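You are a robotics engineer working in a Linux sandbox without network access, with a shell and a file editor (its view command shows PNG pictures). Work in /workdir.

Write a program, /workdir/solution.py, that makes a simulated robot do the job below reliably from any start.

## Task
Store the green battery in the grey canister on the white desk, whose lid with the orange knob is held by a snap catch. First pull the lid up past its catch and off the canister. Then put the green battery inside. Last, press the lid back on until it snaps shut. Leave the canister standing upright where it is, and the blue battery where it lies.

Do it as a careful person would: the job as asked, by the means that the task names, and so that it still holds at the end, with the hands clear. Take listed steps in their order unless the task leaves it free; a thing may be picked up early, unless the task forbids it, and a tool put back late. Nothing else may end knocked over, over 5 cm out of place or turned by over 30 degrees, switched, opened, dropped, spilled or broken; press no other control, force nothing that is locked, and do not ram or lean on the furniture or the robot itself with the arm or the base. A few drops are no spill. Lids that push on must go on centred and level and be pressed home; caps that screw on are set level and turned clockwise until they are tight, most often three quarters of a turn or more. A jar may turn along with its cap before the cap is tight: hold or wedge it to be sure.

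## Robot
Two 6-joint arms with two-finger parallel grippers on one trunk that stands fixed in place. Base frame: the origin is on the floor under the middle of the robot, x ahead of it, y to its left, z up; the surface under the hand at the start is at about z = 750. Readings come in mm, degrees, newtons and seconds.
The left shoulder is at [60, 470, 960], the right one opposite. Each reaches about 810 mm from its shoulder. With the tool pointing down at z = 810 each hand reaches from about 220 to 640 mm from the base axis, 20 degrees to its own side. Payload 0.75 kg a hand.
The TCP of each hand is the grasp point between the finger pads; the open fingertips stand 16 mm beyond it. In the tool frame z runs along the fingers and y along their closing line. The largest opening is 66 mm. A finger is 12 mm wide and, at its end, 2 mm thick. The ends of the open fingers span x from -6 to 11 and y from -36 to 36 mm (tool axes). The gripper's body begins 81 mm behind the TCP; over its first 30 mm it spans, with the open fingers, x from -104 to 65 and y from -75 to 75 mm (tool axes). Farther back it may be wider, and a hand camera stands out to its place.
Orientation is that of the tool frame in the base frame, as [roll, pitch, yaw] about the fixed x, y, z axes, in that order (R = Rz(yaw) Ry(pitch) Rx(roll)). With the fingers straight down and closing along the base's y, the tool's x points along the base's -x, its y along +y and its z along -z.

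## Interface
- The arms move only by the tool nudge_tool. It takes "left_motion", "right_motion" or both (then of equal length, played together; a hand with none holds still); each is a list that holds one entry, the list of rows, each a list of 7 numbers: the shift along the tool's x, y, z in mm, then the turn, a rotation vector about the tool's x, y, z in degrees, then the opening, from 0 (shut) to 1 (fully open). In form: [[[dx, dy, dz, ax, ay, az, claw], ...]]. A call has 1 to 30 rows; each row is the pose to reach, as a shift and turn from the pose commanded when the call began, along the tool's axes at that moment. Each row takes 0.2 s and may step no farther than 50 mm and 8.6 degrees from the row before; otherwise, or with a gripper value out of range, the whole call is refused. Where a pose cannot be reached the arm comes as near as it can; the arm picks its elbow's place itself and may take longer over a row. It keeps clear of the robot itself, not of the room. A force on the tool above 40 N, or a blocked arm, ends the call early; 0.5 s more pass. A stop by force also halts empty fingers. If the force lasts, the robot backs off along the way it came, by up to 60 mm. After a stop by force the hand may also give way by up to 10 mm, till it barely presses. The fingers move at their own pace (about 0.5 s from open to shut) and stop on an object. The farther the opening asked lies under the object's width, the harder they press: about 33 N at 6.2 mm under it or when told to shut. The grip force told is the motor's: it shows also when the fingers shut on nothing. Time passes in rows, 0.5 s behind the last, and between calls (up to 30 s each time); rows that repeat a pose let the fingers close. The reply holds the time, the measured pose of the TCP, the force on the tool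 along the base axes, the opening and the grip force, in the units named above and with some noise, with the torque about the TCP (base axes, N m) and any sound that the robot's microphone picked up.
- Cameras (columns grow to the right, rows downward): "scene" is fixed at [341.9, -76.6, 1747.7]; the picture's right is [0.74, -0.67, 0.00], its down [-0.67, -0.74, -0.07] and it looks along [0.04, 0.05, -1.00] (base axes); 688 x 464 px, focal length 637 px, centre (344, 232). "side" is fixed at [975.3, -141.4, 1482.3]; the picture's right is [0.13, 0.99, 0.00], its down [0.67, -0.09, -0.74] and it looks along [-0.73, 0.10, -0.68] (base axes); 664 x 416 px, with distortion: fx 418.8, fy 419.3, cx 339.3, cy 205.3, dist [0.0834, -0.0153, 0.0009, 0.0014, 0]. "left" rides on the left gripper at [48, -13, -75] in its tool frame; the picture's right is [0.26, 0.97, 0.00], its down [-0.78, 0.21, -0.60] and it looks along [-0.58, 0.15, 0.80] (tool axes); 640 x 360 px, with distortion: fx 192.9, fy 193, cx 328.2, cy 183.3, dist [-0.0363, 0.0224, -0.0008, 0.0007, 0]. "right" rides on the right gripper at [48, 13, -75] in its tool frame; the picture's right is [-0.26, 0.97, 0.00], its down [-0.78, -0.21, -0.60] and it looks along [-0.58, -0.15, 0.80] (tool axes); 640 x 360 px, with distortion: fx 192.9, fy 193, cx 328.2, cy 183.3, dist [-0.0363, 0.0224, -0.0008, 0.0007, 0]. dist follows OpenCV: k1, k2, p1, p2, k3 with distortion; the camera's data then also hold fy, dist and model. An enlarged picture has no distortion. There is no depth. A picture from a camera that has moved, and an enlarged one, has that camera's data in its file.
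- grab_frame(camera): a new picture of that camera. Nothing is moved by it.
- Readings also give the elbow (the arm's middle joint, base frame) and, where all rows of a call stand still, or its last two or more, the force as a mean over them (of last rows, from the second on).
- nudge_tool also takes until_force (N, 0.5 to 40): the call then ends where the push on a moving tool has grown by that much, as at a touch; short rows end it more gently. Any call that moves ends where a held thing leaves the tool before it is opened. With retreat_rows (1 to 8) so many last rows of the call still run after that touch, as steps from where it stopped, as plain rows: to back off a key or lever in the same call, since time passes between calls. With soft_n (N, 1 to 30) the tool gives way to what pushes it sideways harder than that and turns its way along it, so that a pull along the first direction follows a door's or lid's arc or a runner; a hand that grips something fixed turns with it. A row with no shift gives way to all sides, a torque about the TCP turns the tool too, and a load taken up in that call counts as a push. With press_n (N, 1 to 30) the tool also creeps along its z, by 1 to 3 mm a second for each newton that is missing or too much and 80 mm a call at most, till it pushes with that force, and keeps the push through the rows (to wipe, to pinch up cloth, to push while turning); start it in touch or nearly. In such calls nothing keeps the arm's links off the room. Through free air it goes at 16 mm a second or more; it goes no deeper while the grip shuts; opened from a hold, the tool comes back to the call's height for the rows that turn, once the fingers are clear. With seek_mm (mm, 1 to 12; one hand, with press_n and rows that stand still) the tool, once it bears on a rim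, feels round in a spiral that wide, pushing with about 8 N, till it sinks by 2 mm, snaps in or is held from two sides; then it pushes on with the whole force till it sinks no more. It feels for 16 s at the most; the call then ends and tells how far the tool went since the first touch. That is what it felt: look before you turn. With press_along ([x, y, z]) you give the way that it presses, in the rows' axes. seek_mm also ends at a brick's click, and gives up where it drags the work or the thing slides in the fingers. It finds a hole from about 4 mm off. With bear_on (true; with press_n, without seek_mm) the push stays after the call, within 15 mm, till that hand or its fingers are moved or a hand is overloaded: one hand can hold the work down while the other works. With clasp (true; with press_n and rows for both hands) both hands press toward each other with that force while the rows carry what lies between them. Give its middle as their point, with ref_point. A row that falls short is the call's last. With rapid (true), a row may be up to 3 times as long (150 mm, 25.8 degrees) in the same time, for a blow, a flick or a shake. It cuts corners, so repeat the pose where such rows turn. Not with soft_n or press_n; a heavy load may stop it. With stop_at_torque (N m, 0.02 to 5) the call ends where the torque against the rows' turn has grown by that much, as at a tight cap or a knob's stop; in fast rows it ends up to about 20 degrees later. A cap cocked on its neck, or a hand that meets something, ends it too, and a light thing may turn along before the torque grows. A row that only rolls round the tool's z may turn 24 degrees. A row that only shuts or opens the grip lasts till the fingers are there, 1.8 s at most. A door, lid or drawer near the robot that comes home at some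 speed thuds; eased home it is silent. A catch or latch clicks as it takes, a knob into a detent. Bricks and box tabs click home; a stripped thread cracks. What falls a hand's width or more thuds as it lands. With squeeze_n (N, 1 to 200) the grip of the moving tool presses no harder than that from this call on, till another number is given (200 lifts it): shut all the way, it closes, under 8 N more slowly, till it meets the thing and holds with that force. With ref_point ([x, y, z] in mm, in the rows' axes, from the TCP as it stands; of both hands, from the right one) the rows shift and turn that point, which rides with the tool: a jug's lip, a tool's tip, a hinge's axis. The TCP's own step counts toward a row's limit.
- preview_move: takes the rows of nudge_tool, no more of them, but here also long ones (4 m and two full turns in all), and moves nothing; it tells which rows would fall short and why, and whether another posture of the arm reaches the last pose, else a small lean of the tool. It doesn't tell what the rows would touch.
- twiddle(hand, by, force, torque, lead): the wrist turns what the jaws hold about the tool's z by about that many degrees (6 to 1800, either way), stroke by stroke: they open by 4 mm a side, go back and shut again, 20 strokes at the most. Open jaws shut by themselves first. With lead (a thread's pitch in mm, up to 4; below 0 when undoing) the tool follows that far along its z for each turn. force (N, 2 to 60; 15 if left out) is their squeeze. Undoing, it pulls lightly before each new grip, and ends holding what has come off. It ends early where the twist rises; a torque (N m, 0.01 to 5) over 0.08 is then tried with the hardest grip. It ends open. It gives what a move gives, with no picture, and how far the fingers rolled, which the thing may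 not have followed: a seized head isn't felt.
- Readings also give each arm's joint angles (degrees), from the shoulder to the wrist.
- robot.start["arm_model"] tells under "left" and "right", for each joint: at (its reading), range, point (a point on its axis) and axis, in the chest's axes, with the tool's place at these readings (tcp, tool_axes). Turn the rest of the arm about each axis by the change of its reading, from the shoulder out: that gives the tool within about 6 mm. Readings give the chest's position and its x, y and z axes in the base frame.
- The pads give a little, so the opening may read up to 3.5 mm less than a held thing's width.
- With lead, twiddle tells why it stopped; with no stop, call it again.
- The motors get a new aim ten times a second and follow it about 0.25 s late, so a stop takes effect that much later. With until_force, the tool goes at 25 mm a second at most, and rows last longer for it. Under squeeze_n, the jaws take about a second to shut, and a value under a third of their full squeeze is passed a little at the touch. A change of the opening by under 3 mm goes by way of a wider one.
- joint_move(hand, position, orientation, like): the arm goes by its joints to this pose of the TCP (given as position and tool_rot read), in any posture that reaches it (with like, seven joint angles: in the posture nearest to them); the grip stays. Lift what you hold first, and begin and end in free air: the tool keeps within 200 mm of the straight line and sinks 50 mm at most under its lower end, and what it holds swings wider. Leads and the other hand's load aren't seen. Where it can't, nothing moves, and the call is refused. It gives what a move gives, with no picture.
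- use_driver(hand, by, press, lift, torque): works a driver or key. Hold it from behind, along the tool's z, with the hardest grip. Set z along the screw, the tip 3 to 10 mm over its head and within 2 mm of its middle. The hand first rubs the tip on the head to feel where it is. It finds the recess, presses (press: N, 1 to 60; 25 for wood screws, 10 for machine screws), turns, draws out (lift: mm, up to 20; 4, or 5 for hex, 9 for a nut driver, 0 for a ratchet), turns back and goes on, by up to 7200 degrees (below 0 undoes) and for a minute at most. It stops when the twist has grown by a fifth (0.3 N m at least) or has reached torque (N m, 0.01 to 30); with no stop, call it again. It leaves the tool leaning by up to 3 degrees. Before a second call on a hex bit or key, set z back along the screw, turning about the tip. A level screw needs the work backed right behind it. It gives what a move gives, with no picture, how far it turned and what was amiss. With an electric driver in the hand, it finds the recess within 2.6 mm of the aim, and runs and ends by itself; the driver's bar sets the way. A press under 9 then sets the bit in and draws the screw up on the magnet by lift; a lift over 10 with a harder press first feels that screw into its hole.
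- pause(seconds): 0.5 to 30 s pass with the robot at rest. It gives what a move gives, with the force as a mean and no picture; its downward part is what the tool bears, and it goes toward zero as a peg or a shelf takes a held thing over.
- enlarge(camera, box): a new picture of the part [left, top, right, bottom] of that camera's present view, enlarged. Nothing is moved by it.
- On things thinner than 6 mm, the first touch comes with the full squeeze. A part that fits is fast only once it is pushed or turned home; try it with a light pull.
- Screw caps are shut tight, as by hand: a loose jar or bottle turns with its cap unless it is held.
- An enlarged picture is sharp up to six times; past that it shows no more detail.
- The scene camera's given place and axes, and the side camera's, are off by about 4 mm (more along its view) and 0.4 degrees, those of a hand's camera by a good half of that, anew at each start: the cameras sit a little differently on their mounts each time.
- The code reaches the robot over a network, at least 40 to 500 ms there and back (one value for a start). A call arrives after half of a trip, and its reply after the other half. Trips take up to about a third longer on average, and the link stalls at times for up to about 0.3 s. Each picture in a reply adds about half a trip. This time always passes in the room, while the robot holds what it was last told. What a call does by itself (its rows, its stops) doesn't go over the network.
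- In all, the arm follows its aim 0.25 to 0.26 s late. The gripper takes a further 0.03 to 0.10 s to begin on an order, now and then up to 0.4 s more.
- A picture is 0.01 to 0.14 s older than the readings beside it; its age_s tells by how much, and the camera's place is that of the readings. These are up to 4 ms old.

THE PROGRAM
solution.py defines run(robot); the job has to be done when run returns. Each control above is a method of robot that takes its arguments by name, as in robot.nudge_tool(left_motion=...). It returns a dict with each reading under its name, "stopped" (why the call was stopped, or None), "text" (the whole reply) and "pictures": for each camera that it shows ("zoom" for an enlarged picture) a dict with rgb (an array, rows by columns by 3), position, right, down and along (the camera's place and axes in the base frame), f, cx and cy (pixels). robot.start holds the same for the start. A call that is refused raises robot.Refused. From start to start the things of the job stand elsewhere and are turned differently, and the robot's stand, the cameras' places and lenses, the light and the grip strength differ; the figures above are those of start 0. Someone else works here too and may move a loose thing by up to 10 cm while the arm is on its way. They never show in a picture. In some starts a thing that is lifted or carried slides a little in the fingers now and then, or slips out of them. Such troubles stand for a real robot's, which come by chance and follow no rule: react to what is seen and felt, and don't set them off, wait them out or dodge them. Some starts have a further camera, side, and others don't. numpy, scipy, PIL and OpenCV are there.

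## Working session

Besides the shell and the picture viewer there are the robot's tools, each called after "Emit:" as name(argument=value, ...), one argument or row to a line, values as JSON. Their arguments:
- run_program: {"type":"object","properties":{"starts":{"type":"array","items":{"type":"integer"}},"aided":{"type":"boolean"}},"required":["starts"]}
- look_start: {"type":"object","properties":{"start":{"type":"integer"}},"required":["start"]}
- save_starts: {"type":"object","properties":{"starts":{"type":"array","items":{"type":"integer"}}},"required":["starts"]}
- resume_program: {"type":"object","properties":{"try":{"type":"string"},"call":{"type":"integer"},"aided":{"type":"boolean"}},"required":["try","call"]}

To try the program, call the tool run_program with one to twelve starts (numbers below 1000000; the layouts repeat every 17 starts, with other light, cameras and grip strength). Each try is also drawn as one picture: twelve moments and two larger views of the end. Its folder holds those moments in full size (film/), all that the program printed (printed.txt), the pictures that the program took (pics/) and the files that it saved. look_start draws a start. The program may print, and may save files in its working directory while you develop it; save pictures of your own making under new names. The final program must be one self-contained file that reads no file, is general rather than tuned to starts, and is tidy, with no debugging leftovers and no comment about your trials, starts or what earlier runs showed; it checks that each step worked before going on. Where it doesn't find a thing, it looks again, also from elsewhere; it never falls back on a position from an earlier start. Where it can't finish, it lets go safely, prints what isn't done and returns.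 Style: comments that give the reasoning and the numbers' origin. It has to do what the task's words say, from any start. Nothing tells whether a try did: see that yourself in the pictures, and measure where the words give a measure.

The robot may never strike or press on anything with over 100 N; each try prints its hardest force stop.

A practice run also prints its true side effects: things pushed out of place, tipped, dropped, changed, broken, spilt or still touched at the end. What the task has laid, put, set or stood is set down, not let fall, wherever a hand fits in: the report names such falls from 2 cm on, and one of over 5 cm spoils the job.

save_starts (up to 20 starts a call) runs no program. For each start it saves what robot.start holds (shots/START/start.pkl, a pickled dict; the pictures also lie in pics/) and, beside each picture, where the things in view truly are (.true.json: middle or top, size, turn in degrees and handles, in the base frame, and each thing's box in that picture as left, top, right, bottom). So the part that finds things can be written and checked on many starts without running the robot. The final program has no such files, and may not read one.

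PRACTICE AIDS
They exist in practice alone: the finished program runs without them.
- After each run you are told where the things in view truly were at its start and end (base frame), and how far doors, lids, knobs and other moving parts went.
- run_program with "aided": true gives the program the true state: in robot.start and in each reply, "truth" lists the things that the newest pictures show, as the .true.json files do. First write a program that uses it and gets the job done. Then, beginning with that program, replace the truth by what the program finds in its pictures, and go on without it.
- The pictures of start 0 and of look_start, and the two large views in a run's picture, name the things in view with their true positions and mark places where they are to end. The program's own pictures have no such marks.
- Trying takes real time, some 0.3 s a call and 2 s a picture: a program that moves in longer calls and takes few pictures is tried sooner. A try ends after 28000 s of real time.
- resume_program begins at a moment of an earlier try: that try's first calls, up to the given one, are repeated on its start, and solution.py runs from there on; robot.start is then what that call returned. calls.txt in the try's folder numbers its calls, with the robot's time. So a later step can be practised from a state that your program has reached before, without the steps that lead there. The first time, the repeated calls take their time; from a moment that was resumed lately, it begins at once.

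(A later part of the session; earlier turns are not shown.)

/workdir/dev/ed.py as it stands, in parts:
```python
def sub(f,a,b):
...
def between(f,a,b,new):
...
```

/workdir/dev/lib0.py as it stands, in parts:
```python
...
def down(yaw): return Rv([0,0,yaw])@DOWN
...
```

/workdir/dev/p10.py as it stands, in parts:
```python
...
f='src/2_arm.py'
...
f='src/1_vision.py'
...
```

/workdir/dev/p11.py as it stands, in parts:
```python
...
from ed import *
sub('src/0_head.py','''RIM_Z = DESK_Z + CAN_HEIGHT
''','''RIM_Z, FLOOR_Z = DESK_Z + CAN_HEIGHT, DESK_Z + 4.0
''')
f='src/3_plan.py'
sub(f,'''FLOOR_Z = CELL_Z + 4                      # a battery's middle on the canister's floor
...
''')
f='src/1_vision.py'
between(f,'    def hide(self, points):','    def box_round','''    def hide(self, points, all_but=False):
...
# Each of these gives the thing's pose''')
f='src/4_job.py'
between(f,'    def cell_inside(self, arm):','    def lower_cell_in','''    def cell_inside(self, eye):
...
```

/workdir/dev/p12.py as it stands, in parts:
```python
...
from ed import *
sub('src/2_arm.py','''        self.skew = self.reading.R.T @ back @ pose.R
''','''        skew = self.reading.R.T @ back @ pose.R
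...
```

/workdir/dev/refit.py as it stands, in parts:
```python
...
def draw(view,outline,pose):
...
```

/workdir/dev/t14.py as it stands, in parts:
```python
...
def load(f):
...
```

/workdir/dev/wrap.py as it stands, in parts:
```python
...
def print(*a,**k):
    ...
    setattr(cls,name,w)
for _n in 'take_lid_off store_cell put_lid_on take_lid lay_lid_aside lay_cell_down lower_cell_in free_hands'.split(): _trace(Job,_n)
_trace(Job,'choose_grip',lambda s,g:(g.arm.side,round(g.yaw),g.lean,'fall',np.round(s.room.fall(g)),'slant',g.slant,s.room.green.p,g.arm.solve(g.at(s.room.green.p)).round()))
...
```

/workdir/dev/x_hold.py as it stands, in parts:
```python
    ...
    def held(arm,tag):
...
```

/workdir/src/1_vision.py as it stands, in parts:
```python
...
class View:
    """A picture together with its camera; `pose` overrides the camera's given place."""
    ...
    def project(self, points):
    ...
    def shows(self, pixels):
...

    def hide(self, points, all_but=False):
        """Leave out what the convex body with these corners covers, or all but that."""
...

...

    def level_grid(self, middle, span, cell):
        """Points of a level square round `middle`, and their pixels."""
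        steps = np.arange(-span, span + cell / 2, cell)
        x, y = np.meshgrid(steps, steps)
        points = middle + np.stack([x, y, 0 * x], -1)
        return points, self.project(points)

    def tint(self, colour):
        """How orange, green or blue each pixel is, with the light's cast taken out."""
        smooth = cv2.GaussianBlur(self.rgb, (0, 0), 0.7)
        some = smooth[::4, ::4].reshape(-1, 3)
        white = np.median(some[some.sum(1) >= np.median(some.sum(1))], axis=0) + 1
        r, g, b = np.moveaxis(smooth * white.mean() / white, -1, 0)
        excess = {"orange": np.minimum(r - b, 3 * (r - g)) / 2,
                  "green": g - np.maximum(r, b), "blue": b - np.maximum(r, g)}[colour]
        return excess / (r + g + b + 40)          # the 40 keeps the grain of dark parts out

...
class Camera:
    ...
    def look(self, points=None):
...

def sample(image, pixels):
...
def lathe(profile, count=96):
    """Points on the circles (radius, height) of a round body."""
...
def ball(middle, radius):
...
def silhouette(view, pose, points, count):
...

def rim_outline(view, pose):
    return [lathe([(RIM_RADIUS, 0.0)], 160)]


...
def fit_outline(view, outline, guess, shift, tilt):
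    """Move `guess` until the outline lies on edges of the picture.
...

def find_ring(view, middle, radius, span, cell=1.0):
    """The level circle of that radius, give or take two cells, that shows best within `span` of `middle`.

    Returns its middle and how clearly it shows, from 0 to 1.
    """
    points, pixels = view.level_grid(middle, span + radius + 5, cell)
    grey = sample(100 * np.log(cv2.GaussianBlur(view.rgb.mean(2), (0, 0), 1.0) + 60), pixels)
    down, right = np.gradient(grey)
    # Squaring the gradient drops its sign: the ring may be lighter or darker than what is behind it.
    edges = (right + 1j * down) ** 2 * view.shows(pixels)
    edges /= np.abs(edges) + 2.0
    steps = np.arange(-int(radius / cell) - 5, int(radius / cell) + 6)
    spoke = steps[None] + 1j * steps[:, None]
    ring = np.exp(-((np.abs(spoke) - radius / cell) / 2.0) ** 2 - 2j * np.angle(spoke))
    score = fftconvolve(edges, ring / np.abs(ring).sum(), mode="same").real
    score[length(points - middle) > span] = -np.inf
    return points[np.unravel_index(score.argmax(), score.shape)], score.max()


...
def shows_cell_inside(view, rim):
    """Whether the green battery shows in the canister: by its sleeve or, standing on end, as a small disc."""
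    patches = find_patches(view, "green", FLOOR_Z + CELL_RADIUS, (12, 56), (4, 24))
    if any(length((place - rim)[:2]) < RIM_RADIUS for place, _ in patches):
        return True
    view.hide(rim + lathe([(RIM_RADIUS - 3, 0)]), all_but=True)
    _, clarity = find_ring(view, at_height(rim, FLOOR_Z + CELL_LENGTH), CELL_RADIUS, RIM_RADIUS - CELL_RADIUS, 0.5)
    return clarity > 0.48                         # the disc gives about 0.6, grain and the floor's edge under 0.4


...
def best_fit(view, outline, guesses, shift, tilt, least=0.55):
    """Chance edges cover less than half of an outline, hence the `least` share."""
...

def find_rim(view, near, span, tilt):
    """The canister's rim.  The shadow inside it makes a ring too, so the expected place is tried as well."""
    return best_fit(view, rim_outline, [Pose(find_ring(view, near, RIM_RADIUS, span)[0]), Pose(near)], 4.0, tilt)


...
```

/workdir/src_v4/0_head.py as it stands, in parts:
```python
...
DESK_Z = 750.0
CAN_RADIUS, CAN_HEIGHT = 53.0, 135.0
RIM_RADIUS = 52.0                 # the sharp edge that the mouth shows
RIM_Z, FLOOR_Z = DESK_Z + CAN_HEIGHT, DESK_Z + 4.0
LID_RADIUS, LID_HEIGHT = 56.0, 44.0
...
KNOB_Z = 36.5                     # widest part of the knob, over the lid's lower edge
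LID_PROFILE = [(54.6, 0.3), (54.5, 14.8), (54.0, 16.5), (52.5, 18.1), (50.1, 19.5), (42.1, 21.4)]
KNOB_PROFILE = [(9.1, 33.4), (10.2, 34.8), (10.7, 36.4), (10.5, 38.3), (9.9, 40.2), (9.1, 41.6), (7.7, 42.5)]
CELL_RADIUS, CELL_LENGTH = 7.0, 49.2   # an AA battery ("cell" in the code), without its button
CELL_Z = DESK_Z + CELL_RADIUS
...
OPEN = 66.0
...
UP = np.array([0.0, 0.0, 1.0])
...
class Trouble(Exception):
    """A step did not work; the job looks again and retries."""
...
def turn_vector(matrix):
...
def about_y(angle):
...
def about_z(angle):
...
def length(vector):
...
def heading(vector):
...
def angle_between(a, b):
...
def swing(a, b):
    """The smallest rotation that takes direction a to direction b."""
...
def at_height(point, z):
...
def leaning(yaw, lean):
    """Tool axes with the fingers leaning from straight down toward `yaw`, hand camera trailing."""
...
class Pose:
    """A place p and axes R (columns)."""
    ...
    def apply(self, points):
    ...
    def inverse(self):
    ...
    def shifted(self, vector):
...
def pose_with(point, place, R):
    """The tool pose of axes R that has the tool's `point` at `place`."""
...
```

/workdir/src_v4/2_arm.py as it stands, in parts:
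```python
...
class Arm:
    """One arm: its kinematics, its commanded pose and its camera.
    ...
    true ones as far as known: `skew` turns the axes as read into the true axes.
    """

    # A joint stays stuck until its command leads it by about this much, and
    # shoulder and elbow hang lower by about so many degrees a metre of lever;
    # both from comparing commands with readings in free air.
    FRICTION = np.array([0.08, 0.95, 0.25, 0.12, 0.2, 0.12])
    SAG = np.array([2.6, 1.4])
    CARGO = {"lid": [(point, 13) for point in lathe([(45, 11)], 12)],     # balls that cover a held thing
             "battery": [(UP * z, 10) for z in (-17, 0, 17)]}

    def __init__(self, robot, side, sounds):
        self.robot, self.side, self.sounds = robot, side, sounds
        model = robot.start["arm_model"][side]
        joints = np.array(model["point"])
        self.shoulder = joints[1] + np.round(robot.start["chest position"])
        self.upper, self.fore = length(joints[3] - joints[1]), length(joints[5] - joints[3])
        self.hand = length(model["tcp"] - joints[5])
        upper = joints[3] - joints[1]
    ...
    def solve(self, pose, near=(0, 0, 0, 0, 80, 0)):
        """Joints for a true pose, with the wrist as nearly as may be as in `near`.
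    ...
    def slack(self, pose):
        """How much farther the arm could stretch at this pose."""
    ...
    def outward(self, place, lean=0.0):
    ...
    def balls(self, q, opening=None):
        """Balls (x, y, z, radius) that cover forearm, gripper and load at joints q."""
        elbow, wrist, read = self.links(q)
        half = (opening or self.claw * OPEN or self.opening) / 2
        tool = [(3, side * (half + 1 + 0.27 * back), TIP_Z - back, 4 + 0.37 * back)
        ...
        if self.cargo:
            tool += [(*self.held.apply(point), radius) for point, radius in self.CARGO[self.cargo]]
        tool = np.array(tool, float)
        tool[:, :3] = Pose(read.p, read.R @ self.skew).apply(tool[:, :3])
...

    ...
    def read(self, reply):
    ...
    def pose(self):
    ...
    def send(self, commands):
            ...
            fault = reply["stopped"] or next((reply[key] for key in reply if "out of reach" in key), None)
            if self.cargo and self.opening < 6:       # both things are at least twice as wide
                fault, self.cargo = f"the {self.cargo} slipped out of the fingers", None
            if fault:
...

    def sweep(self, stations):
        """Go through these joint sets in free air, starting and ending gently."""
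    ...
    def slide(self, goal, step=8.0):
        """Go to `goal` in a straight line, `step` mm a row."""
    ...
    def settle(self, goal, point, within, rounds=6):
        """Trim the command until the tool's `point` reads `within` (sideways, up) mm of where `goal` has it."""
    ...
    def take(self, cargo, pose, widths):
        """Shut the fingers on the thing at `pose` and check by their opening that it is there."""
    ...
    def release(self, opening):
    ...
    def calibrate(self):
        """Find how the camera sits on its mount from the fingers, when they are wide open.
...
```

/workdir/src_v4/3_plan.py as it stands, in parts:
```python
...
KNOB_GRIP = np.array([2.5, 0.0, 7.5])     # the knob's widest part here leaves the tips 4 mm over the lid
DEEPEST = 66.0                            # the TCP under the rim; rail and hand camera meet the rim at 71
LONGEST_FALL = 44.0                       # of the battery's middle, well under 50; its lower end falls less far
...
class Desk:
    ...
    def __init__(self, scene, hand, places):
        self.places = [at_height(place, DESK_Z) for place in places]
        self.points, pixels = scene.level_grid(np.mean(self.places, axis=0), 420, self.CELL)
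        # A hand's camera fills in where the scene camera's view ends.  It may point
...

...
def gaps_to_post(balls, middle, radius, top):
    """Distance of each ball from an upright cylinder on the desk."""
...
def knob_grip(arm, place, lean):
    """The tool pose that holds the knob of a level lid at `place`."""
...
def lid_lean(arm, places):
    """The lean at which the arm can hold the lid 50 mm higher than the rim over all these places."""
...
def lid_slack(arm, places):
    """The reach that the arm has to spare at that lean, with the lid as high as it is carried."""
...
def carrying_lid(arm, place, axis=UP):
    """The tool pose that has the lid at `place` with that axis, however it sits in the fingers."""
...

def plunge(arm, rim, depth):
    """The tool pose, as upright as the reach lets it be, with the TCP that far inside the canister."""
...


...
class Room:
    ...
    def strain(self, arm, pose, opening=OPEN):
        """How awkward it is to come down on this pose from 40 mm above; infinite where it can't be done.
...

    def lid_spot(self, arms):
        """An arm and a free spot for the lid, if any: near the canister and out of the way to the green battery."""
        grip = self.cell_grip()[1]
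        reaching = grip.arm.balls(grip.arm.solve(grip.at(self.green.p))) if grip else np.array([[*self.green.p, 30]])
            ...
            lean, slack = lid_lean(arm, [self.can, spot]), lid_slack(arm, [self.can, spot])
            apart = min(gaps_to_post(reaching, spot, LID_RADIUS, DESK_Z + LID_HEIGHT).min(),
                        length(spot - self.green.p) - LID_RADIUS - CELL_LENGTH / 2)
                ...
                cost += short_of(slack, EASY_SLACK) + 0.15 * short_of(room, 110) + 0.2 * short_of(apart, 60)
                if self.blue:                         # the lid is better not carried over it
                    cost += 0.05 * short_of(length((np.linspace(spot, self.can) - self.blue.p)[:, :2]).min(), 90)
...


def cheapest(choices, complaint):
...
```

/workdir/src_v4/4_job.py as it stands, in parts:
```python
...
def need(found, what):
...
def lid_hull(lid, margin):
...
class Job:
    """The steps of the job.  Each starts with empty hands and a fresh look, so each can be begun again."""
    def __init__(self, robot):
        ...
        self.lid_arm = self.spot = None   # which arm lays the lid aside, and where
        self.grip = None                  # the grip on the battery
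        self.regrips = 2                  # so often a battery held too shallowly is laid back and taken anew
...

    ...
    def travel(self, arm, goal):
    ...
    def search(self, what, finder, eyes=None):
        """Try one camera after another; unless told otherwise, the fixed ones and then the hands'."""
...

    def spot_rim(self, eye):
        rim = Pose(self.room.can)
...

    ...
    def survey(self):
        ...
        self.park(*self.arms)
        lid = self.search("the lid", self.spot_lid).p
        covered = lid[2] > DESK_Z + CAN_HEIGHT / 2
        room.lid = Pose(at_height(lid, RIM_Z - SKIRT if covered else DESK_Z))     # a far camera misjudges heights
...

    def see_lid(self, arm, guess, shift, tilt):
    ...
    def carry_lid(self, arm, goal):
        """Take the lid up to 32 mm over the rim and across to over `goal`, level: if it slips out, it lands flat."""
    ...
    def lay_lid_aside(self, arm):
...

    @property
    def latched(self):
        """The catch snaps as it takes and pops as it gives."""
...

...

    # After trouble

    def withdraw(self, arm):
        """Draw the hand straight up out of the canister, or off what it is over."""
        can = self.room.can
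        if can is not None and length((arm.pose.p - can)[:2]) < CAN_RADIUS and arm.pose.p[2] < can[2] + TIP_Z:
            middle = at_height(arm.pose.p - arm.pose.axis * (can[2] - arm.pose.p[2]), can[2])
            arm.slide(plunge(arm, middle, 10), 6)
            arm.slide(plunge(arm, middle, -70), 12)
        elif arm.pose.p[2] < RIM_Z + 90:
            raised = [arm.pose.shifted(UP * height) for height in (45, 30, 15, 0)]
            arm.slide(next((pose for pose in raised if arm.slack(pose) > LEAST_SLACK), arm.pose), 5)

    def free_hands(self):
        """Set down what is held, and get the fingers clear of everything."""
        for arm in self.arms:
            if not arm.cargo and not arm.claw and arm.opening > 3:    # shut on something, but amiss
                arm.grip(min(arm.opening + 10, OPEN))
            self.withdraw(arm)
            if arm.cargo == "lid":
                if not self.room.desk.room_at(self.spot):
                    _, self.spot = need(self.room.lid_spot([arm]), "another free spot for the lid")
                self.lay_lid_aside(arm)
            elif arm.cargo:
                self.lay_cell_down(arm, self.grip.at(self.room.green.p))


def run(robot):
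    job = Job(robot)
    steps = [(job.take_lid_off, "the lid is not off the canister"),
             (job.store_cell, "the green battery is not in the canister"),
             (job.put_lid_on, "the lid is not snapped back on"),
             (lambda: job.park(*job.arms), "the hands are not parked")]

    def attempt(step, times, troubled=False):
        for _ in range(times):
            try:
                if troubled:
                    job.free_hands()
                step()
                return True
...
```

View /tmp/m.png

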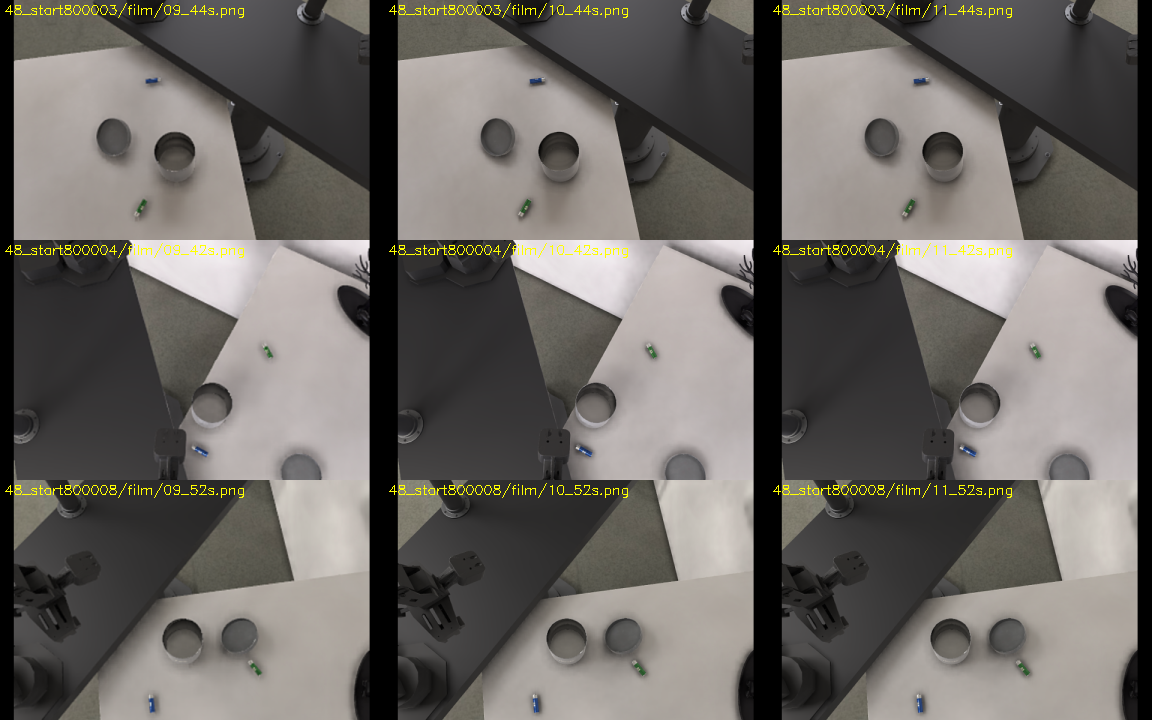

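```bash
cd /workdir; cat > dev/t34.py <<'EOF'
exec(open('dev/desks.py').read())
rows=[]
for d in sorted(glob.glob('runs/048*/dish.pkl')):
    o,can,P=pickle.load(open(d,'rb'))
    rows.append(np.hstack([cv2.resize(p['rgb'][...,::-1],(int(p['rgb'].shape[1]*300/p['rgb'].shape[0]),300)) for p in (P[1],P[-1])]))
w=max(r.shape[1] for r in rows)
cv2.imwrite('/tmp/m.png',np.vstack([np.pad(r,((0,0),(0,w-r.shape[1]),(0,0))) for r in rows]))
a=Arm(_r,'right',[]); print(a.upper,a.fore,a.hand,a.limits)
EOF
python3 dev/t34.py
```

```text
305.88027069427017 299.969081740102 199.710014771418 [[-175. -104.    2. -175. -105. -175.]
 [ 175.   70.  178.  175.  126.  175.]]
```

View /tmp/m.png

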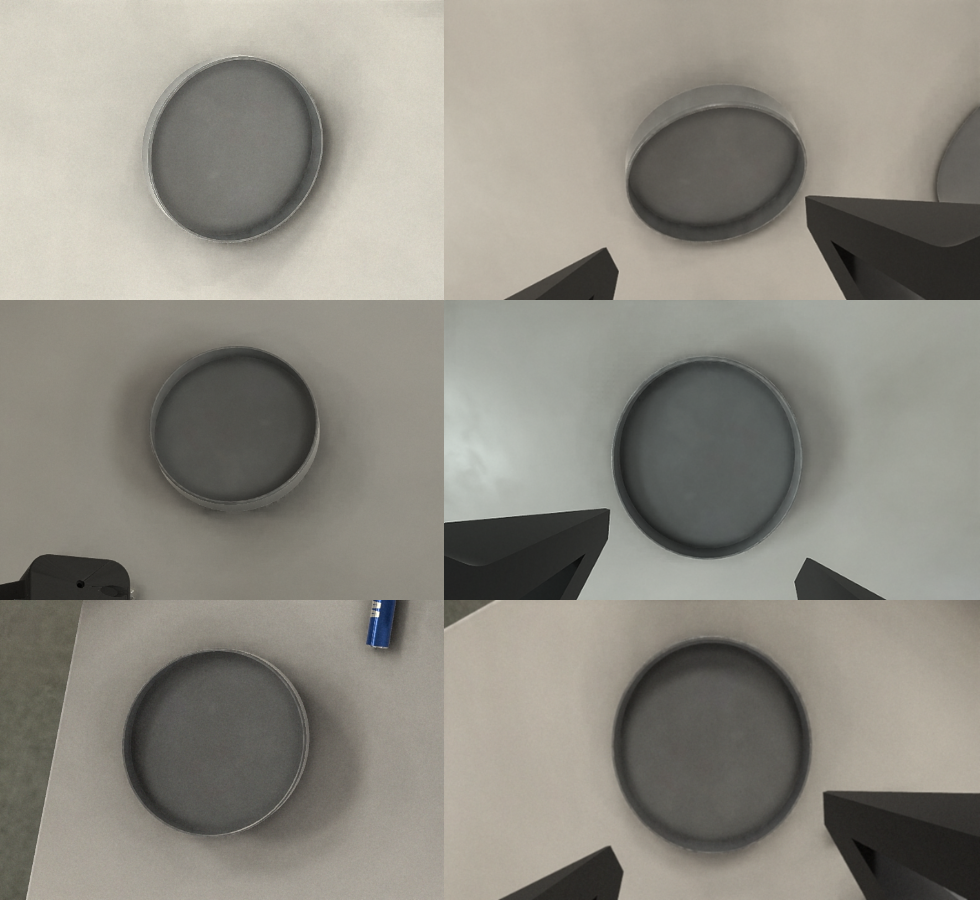

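```bash
cd /workdir; cat > dev/t35.py <<'EOF'
exec(open('dev/desks.py').read())
import time
def dish_outline(view,pose): return [silhouette(view,pose,lathe(LID_PROFILE),100),lathe([(ER,0.)],100)]
def guesses(m): return [Pose(m,about_y(180))]+[Pose(m,about_z(y)@about_y(149)) for y in range(0,360,30)]
ims=[]
for ER in (53.0,53.8,54.5):
  for d in sorted(glob.glob('runs/048*/dish.pkl')):
    o,can,P=pickle.load(open(d,'rb')); print(ER,d,o['centre'],o['tilt'])
    for full,zoom in zip(P[::2],P[1::2]):
        v=View(full); z=View(zoom); hull=can+lathe([(CAN_RADIUS+8,0),(CAN_RADIUS+8,-CAN_HEIGHT)],24); v.hide(hull); z.hide(hull)
        m,c=find_ring(v,at_height(can,DESK_Z+42),51,400,3.0)
        F=sorted([fit_outline(z,dish_outline,g,6.,6.) for g in guesses(m)],key=lambda f:-f[1]); p,s=F[0]
        other=max([f[1] for f in F if angle_between(f[0].axis,p.axis)>12] or [0])
        print('   cam z %.0f'%v.pose.p[2],m,'%.2f'%c,'mid',p.apply([0,0,22]),'tilt %.0f to %.0f share %.2f other %.2f'%(angle_between(p.axis,UP),heading(p.axis),s,other))
        if ER==53.8: ims.append(cv2.resize(draw(z,dish_outline,p),(420,270)))
ims+=[ims[0]*0]*(-len(ims)%3)
cv2.imwrite('/tmp/m.png',np.vstack([np.hstack(ims[i:i+3]) for i in range(0,len(ims),3)]))
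EOF
time python3 dev/t35.py
```

```text
53.0 runs/048_start800005/dish.pkl [387.0, -204.0, 773.0] 149
   cam z 1774 [ 393.7 -195.4  792. ] 0.79 mid [ 387.6 -199.4  784.7] tilt 149 to -140 share 0.90 other 0.73
   cam z 1775 [ 399.7 -204.4  792. ] 0.64 mid [ 397.  -207.   781.9] tilt 149 to -140 share 0.90 other 0.51
   cam z 980 [ 387.7 -204.4  792. ] 0.78 mid [ 386.8 -205.8  772.8] tilt 148 to -139 share 0.66 other 0.48
53.0 runs/048_start800006/dish.pkl [424.0, 226.0, 772.0] 180
   cam z 2269 [436.1 221.3 792. ] 0.71 mid [432.4 217.3 781.9] tilt 179 to -18 share 0.90 other 0.55
   cam z 1527 [421.1 224.3 792. ] 0.67 mid [426.5 226.2 777. ] tilt 180 to -98 share 0.72 other 0.45
   cam z 981 [430.1 236.3 792. ] 0.80 mid [432.6 222.6 770.9] tilt 153 to -24 share 0.69 other 0.60
53.0 runs/048_start800007/dish.pkl [344.0, -290.0, 772.0] 180
   cam z 1754 [ 349.8 -280.6  792. ] 0.68 mid [ 340.4 -285.   783.2] tilt 179 to -172 share 0.79 other 0.77
   cam z 1467 [ 376.8 -274.6  792. ] 0.69 mid [ 369.7 -282.7  771.8] tilt 178 to -159 share 0.43 other 0.38
   cam z 984 [ 337.8 -286.6  792. ] 0.86 mid [ 331.1 -287.8  774.9] tilt 177 to -160 share 0.59 other 0.57
53.8 runs/048_start800005/dish.pkl [387.0, -204.0, 773.0] 149
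   cam z 1774 [ 393.7 -195.4  792. ] 0.79 mid [ 394.1 -193.7  763.8] tilt 161 to 41 share 0.73 other 0.72
   cam z 1775 [ 399.7 -204.4  792. ] 0.64 mid [ 394.9 -207.5  778.5] tilt 149 to -136 share 0.77 other 0.52
   cam z 980 [ 387.7 -204.4  792. ] 0.78 mid [ 387.1 -205.8  770.7] tilt 148 to -139 share 0.91 other 0.70
53.8 runs/048_start800006/dish.pkl [424.0, 226.0, 772.0] 180
   cam z 2269 [436.1 221.3 792. ] 0.71 mid [436.5 219.9 768.6] tilt 179 to -126 share 0.79 other 0.57
   cam z 1527 [421.1 224.3 792. ] 0.67 mid [422.4 223.9 769.7] tilt 178 to -78 share 0.81 other 0.45
   cam z 981 [430.1 236.3 792. ] 0.80 mid [433.4 222.1 771. ] tilt 150 to -19 share 0.76 other 0.75
53.8 runs/048_start800007/dish.pkl [344.0, -290.0, 772.0] 180
   cam z 1754 [ 349.8 -280.6  792. ] 0.68 mid [ 338.8 -289.5  766.4] tilt 178 to -116 share 0.73 other 0.71
   cam z 1467 [ 376.8 -274.6  792. ] 0.69 mid [ 373.3 -281.4  776.9] tilt 176 to 105 share 0.43 other 0.41
   cam z 984 [ 337.8 -286.6  792. ] 0.86 mid [ 330.7 -288.2  773.9] tilt 176 to 162 share 0.68 other 0.64
54.5 runs/048_start800005/dish.pkl [387.0, -204.0, 773.0] 149
   cam z 1774 [ 393.7 -195.4  792. ] 0.79 mid [ 385.  -201.7  764. ] tilt 152 to -137 share 0.84 other 0.82
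   cam z 1775 [ 399.7 -204.4  792. ] 0.64 mid [ 399.1 -208.2  784.4] tilt 147 to -134 share 0.82 other 0.61
   cam z 980 [ 387.7 -204.4  792. ] 0.78 mid [ 387.  -205.6  769.9] tilt 148 to -138 share 0.85 other 0.57
54.5 runs/048_start800006/dish.pkl [424.0, 226.0, 772.0] 180
   cam z 2269 [436.1 221.3 792. ] 0.71 mid [439.5 221.5 761.2] tilt 177 to -46 share 0.76 other 0.71
   cam z 1527 [421.1 224.3 792. ] 0.67 mid [422.  223.7 768.7] tilt 179 to -65 share 0.73 other 0.47
   cam z 981 [430.1 236.3 792. ] 0.80 mid [433.8 222.4 770.5] tilt 150 to -20 share 0.93 other 0.91
54.5 runs/048_start800007/dish.pkl [344.0, -290.0, 772.0] 180
   cam z 1754 [ 349.8 -280.6  792. ] 0.68 mid [ 338.9 -291.4  769.4] tilt 164 to -104 share 0.85 other 0.83
   cam z 1467 [ 376.8 -274.6  792. ] 0.69 mid [ 356.2 -278.9  778.5] tilt 151 to 179 share 0.47 other 0.47
   cam z 984 [ 337.8 -286.6  792. ] 0.86 mid [ 331.2 -287.8  771.5] tilt 176 to 155 share 0.86 other 0.77
real	0m23.730s
user	0m43.640s
sys	0m2.543s
```

```bash
cd /workdir; cat > dev/t35.py <<'EOF'
exec(open('dev/desks.py').read())
ER=54.3
def dish_outline(view,pose): return [silhouette(view,pose,lathe(LID_PROFILE),100),lathe([(ER,0.)],100)]
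def guesses(m): return [Pose(m,about_y(180))]+[Pose(m,about_z(y)@about_y(149)) for y in range(0,360,30)]
def con(view,lid):
    px=view.project(lid.apply(lathe([(ER-3,0),(ER+3,0)]))).reshape(2,-1,2)
    inner,outer=np.log(sample(view.rgb.mean(2),px)+20)
    return np.mean((outer-inner)*view.shows(px).all(0))
for d in sorted(glob.glob('runs/048*/dish.pkl')):
    o,can,P=pickle.load(open(d,'rb')); print(ER,d,o['centre'],o['tilt'])
    for full,zoom in zip(P[::2],P[1::2]):
        v=View(full); z=View(zoom); hull=can+lathe([(CAN_RADIUS+8,0),(CAN_RADIUS+8,-CAN_HEIGHT)],24); v.hide(hull); z.hide(hull)
        m,c=find_ring(v,at_height(can,DESK_Z+42),51,400,3.0)
        F=sorted([(p,s,con(z,p)) for p,s in [fit_outline(z,dish_outline,g,6.,6.) for g in guesses(m)]],key=lambda f:-f[1]*f[2]); p,s,k=F[0]
        other=next(f for f in F if angle_between(f[0].axis,p.axis)>12)
        print('   cam z %.0f'%v.pose.p[2],'mid',p.apply([0,0,22]),'tilt %.0f to %.0f share %.2f %.2f other %.2f %.2f (%.0f deg, %.0f mm)'%(angle_between(p.axis,UP),heading(p.axis),s,k,*other[1:],angle_between(other[0].axis,p.axis),length(other[0].p-p.p)))
# handover postures
arms=[Arm(_r,'left',[]),Arm(_r,'right',[])]; L,R_=arms
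for x,y in((330,0),(430,0),(430,-60),(500,0)):
  for lean in (0,20,42):
    for up in (0,lean/2,lean):
        ax=about_y(90-up)[:,2]; lid=Pose([x,y,1000],about_z(90)@about_y(90-up))
        g=Pose(lid.p,leaning(90,90+up)); t=Pose(lid.apply(UP*44),leaning(-90,90-up+lean))
        print(x,y,lean,up,R_.solve(g).round(),int(R_.slack(g)),L.solve(t).round(),int(L.slack(t))) if (up==lean/2 and lean) or (lean==0 and isinstance(up,float)) else 0
EOF
time python3 dev/t35.py
```

```text
54.3 runs/048_start800005/dish.pkl [387.0, -204.0, 773.0] 149
   cam z 1774 mid [ 395.9 -192.3  759.5] tilt 167 to 41 share 0.83 0.40 other 0.83 0.38 (41 deg, 3 mm)
   cam z 1775 mid [ 399.1 -207.2  784.6] tilt 149 to -137 share 0.86 0.42 other 0.53 0.30 (42 deg, 16 mm)
   cam z 980 mid [ 386.8 -205.7  771. ] tilt 148 to -138 share 0.83 0.46 other 0.64 0.36 (80 deg, 18 mm)
54.3 runs/048_start800006/dish.pkl [424.0, 226.0, 772.0] 180
   cam z 2269 mid [438.4 220.8 764. ] tilt 177 to -39 share 0.79 0.40 other 0.66 0.24 (16 deg, 3 mm)
   cam z 1527 mid [421.8 223.6 768.5] tilt 179 to -83 share 0.79 0.47 other 0.45 0.31 (28 deg, 11 mm)
   cam z 981 mid [433.8 222.1 768.6] tilt 151 to -16 share 0.92 0.58 other 0.92 0.56 (30 deg, 8 mm)
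54.3 runs/048_start800007/dish.pkl [344.0, -290.0, 772.0] 180
   cam z 1754 mid [ 338.  -290.7  758.2] tilt 179 to -143 share 0.89 0.48 other 0.78 0.40 (19 deg, 3 mm)
   cam z 1467 mid [ 361.3 -285.3  781.9] tilt 152 to -156 share 0.42 0.42 other 0.42 0.30 (14 deg, 4 mm)
   cam z 984 mid [ 333.7 -287.2  772.3] tilt 160 to 23 share 0.85 0.73 other 0.85 0.70 (23 deg, 6 mm)
330 0 0 0.0 [  45.   23.  113.  125.   60. -145.] 221 [ -40.   19.  120. -122.   65.  146.] 251
330 0 20 10.0 [  45.   28.  113.  133.   72. -152.] 221 [ -40.   23.  120. -129.   76.  152.] 250
330 0 42 21.0 [  46.   34.  110.  140.   84. -156.] 213 [ -42.   29.  118. -136.   87.  156.] 242
430 0 0 0.0 [  36.   34.   92.  113.   62. -132.] 145 [ -31.   30.   99. -111.   66.  134.] 170
430 0 20 10.0 [  36.   38.   92.  123.   71. -139.] 145 [ -32.   34.   99. -120.   75.  140.] 169
430 0 42 21.0 [  37.   44.   90.  131.   81. -145.] 138 [ -33.   38.   97. -128.   84.  144.] 163
430 -60 0 0.0 [  30.   29.  101.  110.   68. -134.] 178 [ -38.   35.   90. -114.   60.  131.] 136
430 -60 20 10.0 [  30.   33.  102.  119.   77. -141.] 178 [ -38.   39.   89. -123.   68.  138.] 135
430 -60 42 21.0 [  31.   39.  100.  127.   87. -146.] 172 [ -39.   43.   87. -132.   77.  143.] 127
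500 0 0 0.0 [  32.   43.   74.  106.   62. -121.] 87 [ -27.   40.   81. -105.   67.  124.] 109
500 0 20 10.0 [  32.   47.   74.  116.   69. -129.] 87 [ -28.   43.   81. -115.   74.  130.] 109
500 0 42 21.0 [  33.   52.   71.  126.   77. -134.] 81 [ -29.   47.   79. -124.   81.  134.] 103
real	0m8.653s
user	0m15.388s
sys	0m0.866s
```

```bash
cd /workdir; cat > dev/t35.py <<'EOF'
exec(open('dev/desks.py').read())
ER=54.3
def dish_outline(view,pose): return [silhouette(view,pose,lathe(LID_PROFILE),100),lathe([(ER,0.)],100)]
def guesses(m): return [Pose(m,about_y(180))]+[Pose(m,about_z(y)@about_y(149)) for y in range(0,360,30)]
def shade(view,lid,r=52.5,h=14):
    ring=lathe([(r,h)]); eye=lid.inverse().apply(view.pose.p)
    through=ring+(eye-ring)*h/(h-eye[2])
    px=view.project(lid.apply(ring)); ok=view.shows(px)&(length(through)<ER-1.5)
    return sample(view.rgb.mean(2),px[None])[0][ok].mean()
for d in sorted(glob.glob('runs/048*/dish.pkl')):
    o,can,P=pickle.load(open(d,'rb')); print(ER,d,o['centre'],o['tilt'])
    for full,zoom in zip(P[::2],P[1::2]):
        v=View(full); z=View(zoom); hull=can+lathe([(CAN_RADIUS+8,0),(CAN_RADIUS+8,-CAN_HEIGHT)],24); v.hide(hull); z.hide(hull)
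        m,c=find_ring(v,at_height(can,DESK_Z+42),51,400,3.0)
        t=fit_outline(z,dish_outline,Pose(m,about_z(-138)@about_y(o['tilt'])),6.,.5)[0]
        best=min((shade(z,t,r,h),r,h) for r in np.arange(47,54,.5) for h in np.arange(8,22,1.))
        F=sorted([(p,s,shade(z,p,51,14)) for p,s in [fit_outline(z,dish_outline,g,6.,6.) for g in guesses(m)]],key=lambda f:-f[1]/f[2]**2); p,s,k=F[0]
        other=next(f for f in F if angle_between(f[0].axis,p.axis)>12)
        print('   cam z %.0f'%v.pose.p[2],np.array(best),'mid',p.apply([0,0,22]),'tilt %.0f to %.0f share %.2f %.0f other %.2f %.0f (%.0f deg, %.0f mm)'%(angle_between(p.axis,UP),heading(p.axis),s,k,*other[1:],angle_between(other[0].axis,p.axis),length(other[0].p-p.p)))
EOF
python3 dev/t35.py
```

```text
54.3 runs/048_start800005/dish.pkl [387.0, -204.0, 773.0] 149
   cam z 1774 [74.9 53.5 14. ] mid [ 385.1 -201.6  763.9] tilt 152 to -138 share 0.83 88 other 0.83 103 (41 deg, 3 mm)
   cam z 1775 [77.1 53.  15. ] mid [ 399.1 -207.2  784.6] tilt 149 to -137 share 0.86 83 other 0.53 92 (42 deg, 16 mm)
   cam z 980 [53.5 53.5 13. ] mid [ 387.5 -205.8  769.4] tilt 148 to -139 share 0.84 63 other 0.64 76 (80 deg, 18 mm)
54.3 runs/048_start800006/dish.pkl [424.0, 226.0, 772.0] 180
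   cam z 2269 [54.4 52.5 12. ] mid [438.4 220.8 764. ] tilt 177 to -39 share 0.79 60 other 0.61 64 (14 deg, 4 mm)
   cam z 1527 [50.  53.5 12. ] mid [421.8 223.6 768.5] tilt 179 to -83 share 0.79 57 other 0.45 65 (28 deg, 11 mm)
   cam z 981 [51.8 53.5 15. ] mid [430.2 223.9 769.7] tilt 178 to 101 share 0.92 61 other 0.92 66 (30 deg, 8 mm)
54.3 runs/048_start800007/dish.pkl [344.0, -290.0, 772.0] 180
   cam z 1754 [49.  53.5 14. ] mid [ 338.  -290.7  758.2] tilt 179 to -143 share 0.89 61 other 0.79 64 (19 deg, 3 mm)
   cam z 1467 [90.3 47.   8. ] mid [ 359.6 -276.6  781.8] tilt 152 to 174 share 0.42 60 other 0.42 63 (14 deg, 4 mm)
   cam z 984 [50.6 53.5 12. ] mid [ 331.1 -287.9  772. ] tilt 176 to 156 share 0.85 61 other 0.85 63 (23 deg, 6 mm)
```

```bash
cd /workdir; cat > /tmp/e.py <<'EOF'
import sys; sys.path.insert(0,'dev')
from ed import *
H,V,A,P,J=['src/'+f for f in ('0_head.py','1_vision.py','2_arm.py','3_plan.py','4_job.py')]
sub(H,'''CELL_RADIUS, CELL_LENGTH =''','''DISH_RADIUS, DISH_DEPTH = 54.3, 14.0   # the lid's hollow side (an overturned lid is a "dish" in the code)
DISH_Z = DESK_Z + 42.0            # the middle of its edge
CELL_RADIUS, CELL_LENGTH =''')
sub(H,'''    @property
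    def axis(self):''','''    def backed(self, distance):
        return self.shifted(-self.axis * distance)

    @property
    def axis(self):''')
between(V,'    def level_grid','    def tint','''    def grid(self, plane, span, cell):
        """Points of a square round the pose `plane`, across its axis, and their pixels."""
        steps = np.arange(-span, span + cell / 2, cell)
        x, y = np.meshgrid(steps, steps)
        points = plane.apply(np.stack([x, y, 0 * x], -1))
        return points, self.project(points)

''')
sub(V,'''def find_ring(view, middle, radius, span, cell=1.0):
    """The level circle of that radius, give or take two cells, that shows best within `span` of `middle`.

    Returns its middle and how clearly it shows, from 0 to 1.
    """
    points, pixels = view.level_grid(middle, span + radius + 5, cell)''','''def find_ring(view, guess, radius, span, cell=1.0):
    """The circle of that radius, give or take two cells, that shows best in the plane of `guess`, within `span`.

    Returns its pose and how clearly it shows, from 0 to 1.
    """
    points, pixels = view.grid(guess, span + radius + 5, cell)''')
sub(V,'''    score[length(points - middle) > span] = -np.inf
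    return points[np.unravel_index(score.argmax(), score.shape)], score.max()''','''    score[length(points - guess.p) > span] = -np.inf
    return Pose(points[np.unravel_index(score.argmax(), score.shape)], guess.R), score.max()''')
sub(V,'''    _, clarity = find_ring(view, at_height(rim, FLOOR_Z + CELL_LENGTH), CELL_RADIUS, RIM_RADIUS - CELL_RADIUS, 0.5)
''','''    end = Pose(at_height(rim, FLOOR_Z + CELL_LENGTH))
    _, clarity = find_ring(view, end, CELL_RADIUS, RIM_RADIUS - CELL_RADIUS, 0.5)
''')
sub(V,'[Pose(find_ring(view, near, RIM_RADIUS, span)[0]), Pose(near)]','[find_ring(view, Pose(near), RIM_RADIUS, span)[0], Pose(near)]')
sub(P,'scene.level_grid(np.mean(self.places, axis=0), 420, self.CELL)','scene.grid(Pose(np.mean(self.places, axis=0)), 420, self.CELL)')
sub(V,'def rim_outline','''def dish_outline(view, pose):
    return [silhouette(view, pose, lathe(LID_PROFILE), 100), lathe([(DISH_RADIUS, 0.0)], 100)]


def rim_outline''')
sub(V,'def find_rim(','''def find_dish(view, near):
    """The lid lying hollow side up: level on its knob, or tilted by 31 degrees onto its shoulder.

    Its oval edge fits two tilts.  The true one has the crease inside it where the shade is deepest.
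    """
    def merit(fit):
        dish, share = fit
        crease, eye = lathe([(DISH_RADIUS - 2, DISH_DEPTH)]), dish.inverse().apply(view.pose.p)
        pixels = view.project(dish.apply(crease))
        over_edge = length(crease + (eye - crease) * DISH_DEPTH / (DISH_DEPTH - eye[2])) < DISH_RADIUS - 2
        light = sample(view.rgb, pixels[None])[0, over_edge & view.shows(pixels)]
        return share / (light.mean() + 1) ** 2 if light.size else 0.0

    rests = [about_y(180)] + [about_z(yaw) @ about_y(180 - 31) for yaw in range(0, 360, 30)]
    guesses = [find_ring(view, Pose(near, R), DISH_RADIUS, 35, 2.0)[0] for R in rests]
    fits = [fit_outline(view, dish_outline, guess, 6.0, 6.0) for guess in guesses]
    return max([fit for fit in fits if fit[1] > 0.65], key=merit, default=(None, 0))[0]


def find_rim(''')
sub(A,'''    CARGO = {"lid": [(point, 13) for point in lathe([(45, 11)], 12)],     # balls that cover a held thing
             "battery": [(UP * z, 10) for z in (-17, 0, 17)]}
''','''    LID_BALLS = [(point, 13) for point in lathe([(45, 11)], 12)]          # they cover a held thing
    CELL_BALLS = [(UP * z, 10) for z in (-17, 0, 17)]
''')
sub(A,'''            tool += [(*self.held.apply(point), radius) for point, radius in self.CARGO[self.cargo]]
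''','''            load = self.CELL_BALLS if self.cargo == "battery" else self.LID_BALLS
            tool += [(*self.held.apply(point), radius) for point, radius in load]
''')
sub(A,'''            if self.cargo and self.opening < 6:       # both things are at least twice as wide
''','''            # Knob and battery hold the fingers at least 12 mm apart; the lid's thin edge does not.
            if self.cargo and ("left the tool" in str(fault) if self.cargo == "lid's edge" else self.opening < 6):
''')
sub(P,'''DEEPEST = 66.0 ''','''EDGE_GRIP = np.array([3.4, 0.0, 7.0])     # a dish's edge here leaves the tips 5 mm over its bottom
DEEPEST = 66.0 ''')
sub(P,'def plunge(','''def offering_lid(arm, lid):
    """The tool pose that holds the lid on edge as `lid`, with the hand camera on top: so the wrist stays high."""
    R = leaning(heading(-lid.axis), -90)
    return pose_with(arm.held.p, lid.p, swing(R @ arm.held.axis, lid.axis) @ R)


def plunge(''')
sub(P,'''    def lid_spot(self, arms):
        """An arm and a free spot for the lid, if any: near the canister and out of the way to the green battery."""
''','''    def edge_grip(self, dish):
        """An arm, and its tool pose in the lid's frame, for taking the overturned lid by its edge."""
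        choices = []
        for arm, where, side, lean in itertools.product(self.arms, range(0, 360, 20), (-90, 90), (0, 15, 30)):
            grip = pose_with(EDGE_GRIP, about_z(where)[:, 0] * DISH_RADIUS, about_z(where + side) @ about_y(-lean))
            pose = dish @ grip
            cost = self.strain(arm, pose, 24) + self.strain(arm, pose.backed(80), 24) + 0.1 * lean
            choices.append((cost + 0.05 * length(turn_vector(pose.R @ arm.outward(pose.p).T)), (arm, grip)))
        return cheapest(choices, "the overturned lid lies out of reach")

    def lid_spot(self, arms, holder=None):
        """An arm and a free spot for the lid, if any: near the canister and out of the way to the green battery.

        That arm reaches the spot and the canister; a `holder`, which is to lay the lid there, reaches the spot.
        """
''')
sub(P,'''            apart = min(gaps_to_post(reaching''','''            slack = min(slack, lid_slack(holder, [spot])) if holder else slack
            apart = min(gaps_to_post(reaching''')
sub(P,'''                if self.blue:                         # the lid''','''                if holder:
                    cost += self.strain(holder, knob_grip(holder, spot, lid_lean(holder, [spot])))
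                if self.blue:                         # the lid''')
sub(J,'''    def spot_rim(self, eye):''','''    def spot_dish(self, eye):
        """It is sought as a level ring first, whose radius lies between the two of its tilted edge."""
        can, view = self.room.can, eye.look()
        view.hide(can + lathe([(CAN_RADIUS + 8, 0), (CAN_RADIUS + 8, -CAN_HEIGHT)], 24))
        near = find_ring(view, Pose(at_height(can, DISH_Z)), 51, 400, 3.0)[0].p
        return find_dish(eye.look(ball(near, 90)), near)

    def spot_rim(self, eye):''')
sub(J,'''        lid = self.search("the lid", self.spot_lid).p
''','''        try:
            lid = self.search("the lid's knob", self.spot_lid).p
        except Trouble:
            if self.lid_arm:                          # it has been carried, and may have turned over in a fall
                self.turn_lid_back()
            raise
''')
sub(J,'''    # After trouble

''','''    # After trouble

    def close_in(self, arm, lid, grip, outline):
        """Bring the open fingers to `grip`, a tool pose in the lid's frame, with a last look on the way."""
        arm.slide((lid @ grip).backed(25))
        lid = need(best_fit(arm.look(lid_hull(lid, 12)), outline, [lid], 4.0, 4.0, 0.42), "the lid")
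        arm.slide(lid @ grip, 5)
        arm.settle(lid @ grip, KNOB_GRIP, (1.5, 1.5), 3)
        return lid

    def take_dish(self):
        dish = self.search("the lid, either way up", self.spot_dish)
        for distance in (80, 60):                     # its tilt shows better from nearer
            arm, grip = self.room.edge_grip(dish)
            self.travel(arm, (dish @ grip).backed(distance))
            arm.calibrate()
            seen = need(find_dish(arm.look(ball(dish.p, 90)), dish.p), "the overturned lid")
            dish = Pose(seen.p, swing(dish.axis, seen.axis) @ dish.R)
        arm.claw = 24 / OPEN
        arm.take("lid's edge", self.close_in(arm, dish, grip, dish_outline), (-3, 5))
        self.pickup = arm.pose
        arm.slide(arm.pose.shifted(UP * 40), 5)
        return arm

    def turn_lid_back(self):
        """One hand lifts the overturned lid by its edge and holds the knob out to the other, which lays it down."""
        room, room.lid = self.room, None
        room.green = next(filter(None, map(self.spot_cell, self.cameras)), room.green)    # it may have been hit
        giver = self.take_dish()
        taker = room.other(giver)
        self.lid_arm, self.spot = need(room.lid_spot(self.arms, taker), "a free spot for the lid")
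        # As nearly over that spot as both arms reach, and with both grippers clear of the canister's height.
        place = at_height(np.clip(self.spot[:2], (350, -60), (450, 60)), RIM_Z + 140)
        lid = Pose(place, about_z(heading(taker.shoulder - giver.shoulder)) @ about_y(90))
        self.travel(giver, offering_lid(giver, lid))
        grip = pose_with(KNOB_GRIP, UP * KNOB_Z, leaning(0, lid_lean(taker, [self.spot])))
        taker.claw = 44 / OPEN
        taker.sweep(room.way(taker, taker.solve((lid @ grip).shifted(lid.axis * 70))))
        view = taker.look(lid_hull(lid, 45))
        lid = self.see_lid(taker, find_ring(view, lid, LID_RADIUS, 45, 3.0)[0], 8.0, 8.0)
        taker.take("lid", self.close_in(taker, lid, grip, lid_outline), (15, 24))
        giver.release(24)
        giver.slide(giver.pose.shifted(-lid.axis * 60))
        self.travel(taker, carrying_lid(taker, at_height(self.spot, RIM_Z + 32)))
        self.lay_lid_aside(taker)

''')
sub(J,'''            elif arm.cargo:
''','''            elif arm.cargo == "lid's edge":
                self.travel(arm, self.pickup.shifted(UP * 40))
                arm.slide(self.pickup, 5)
                arm.release(24)
                self.withdraw(arm)
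            elif arm.cargo:
''')
sub(J,'''        self.grip = None                  # the grip''','''        self.pickup = None                # the tool pose at which an overturned lid was taken
        self.grip = None                  # the grip''')
EOF
python3 /tmp/e.py
cat > dev/x_tumble.py <<'EOF'


_aside=Job.lay_lid_aside
def _aside2(s,arm):
    Job.lay_lid_aside=_aside
    rng=np.random.default_rng(int(abs(s.room.can[0])))
    way=about_z(heading(s.spot-s.room.can)+rng.uniform(-20,20))[:,0]; off=rng.uniform(50,105)
    s.carry_lid(arm,s.room.can+way*off)
    arm.release(40); s.robot.pause(seconds=1)
    raise Trouble('test drop at %.0f'%off)
Job.lay_lid_aside=_aside2
Job.store_cell=Job.put_lid_on=lambda s:None
EOF
sed -i "s/lower_cell_in free_hands'.split()/lower_cell_in free_hands turn_lid_back take_dish close_in'.split()/" dev/wrap.py
dev/build.sh dev/x_tumble.py
```

```text
1739 solution.py
```

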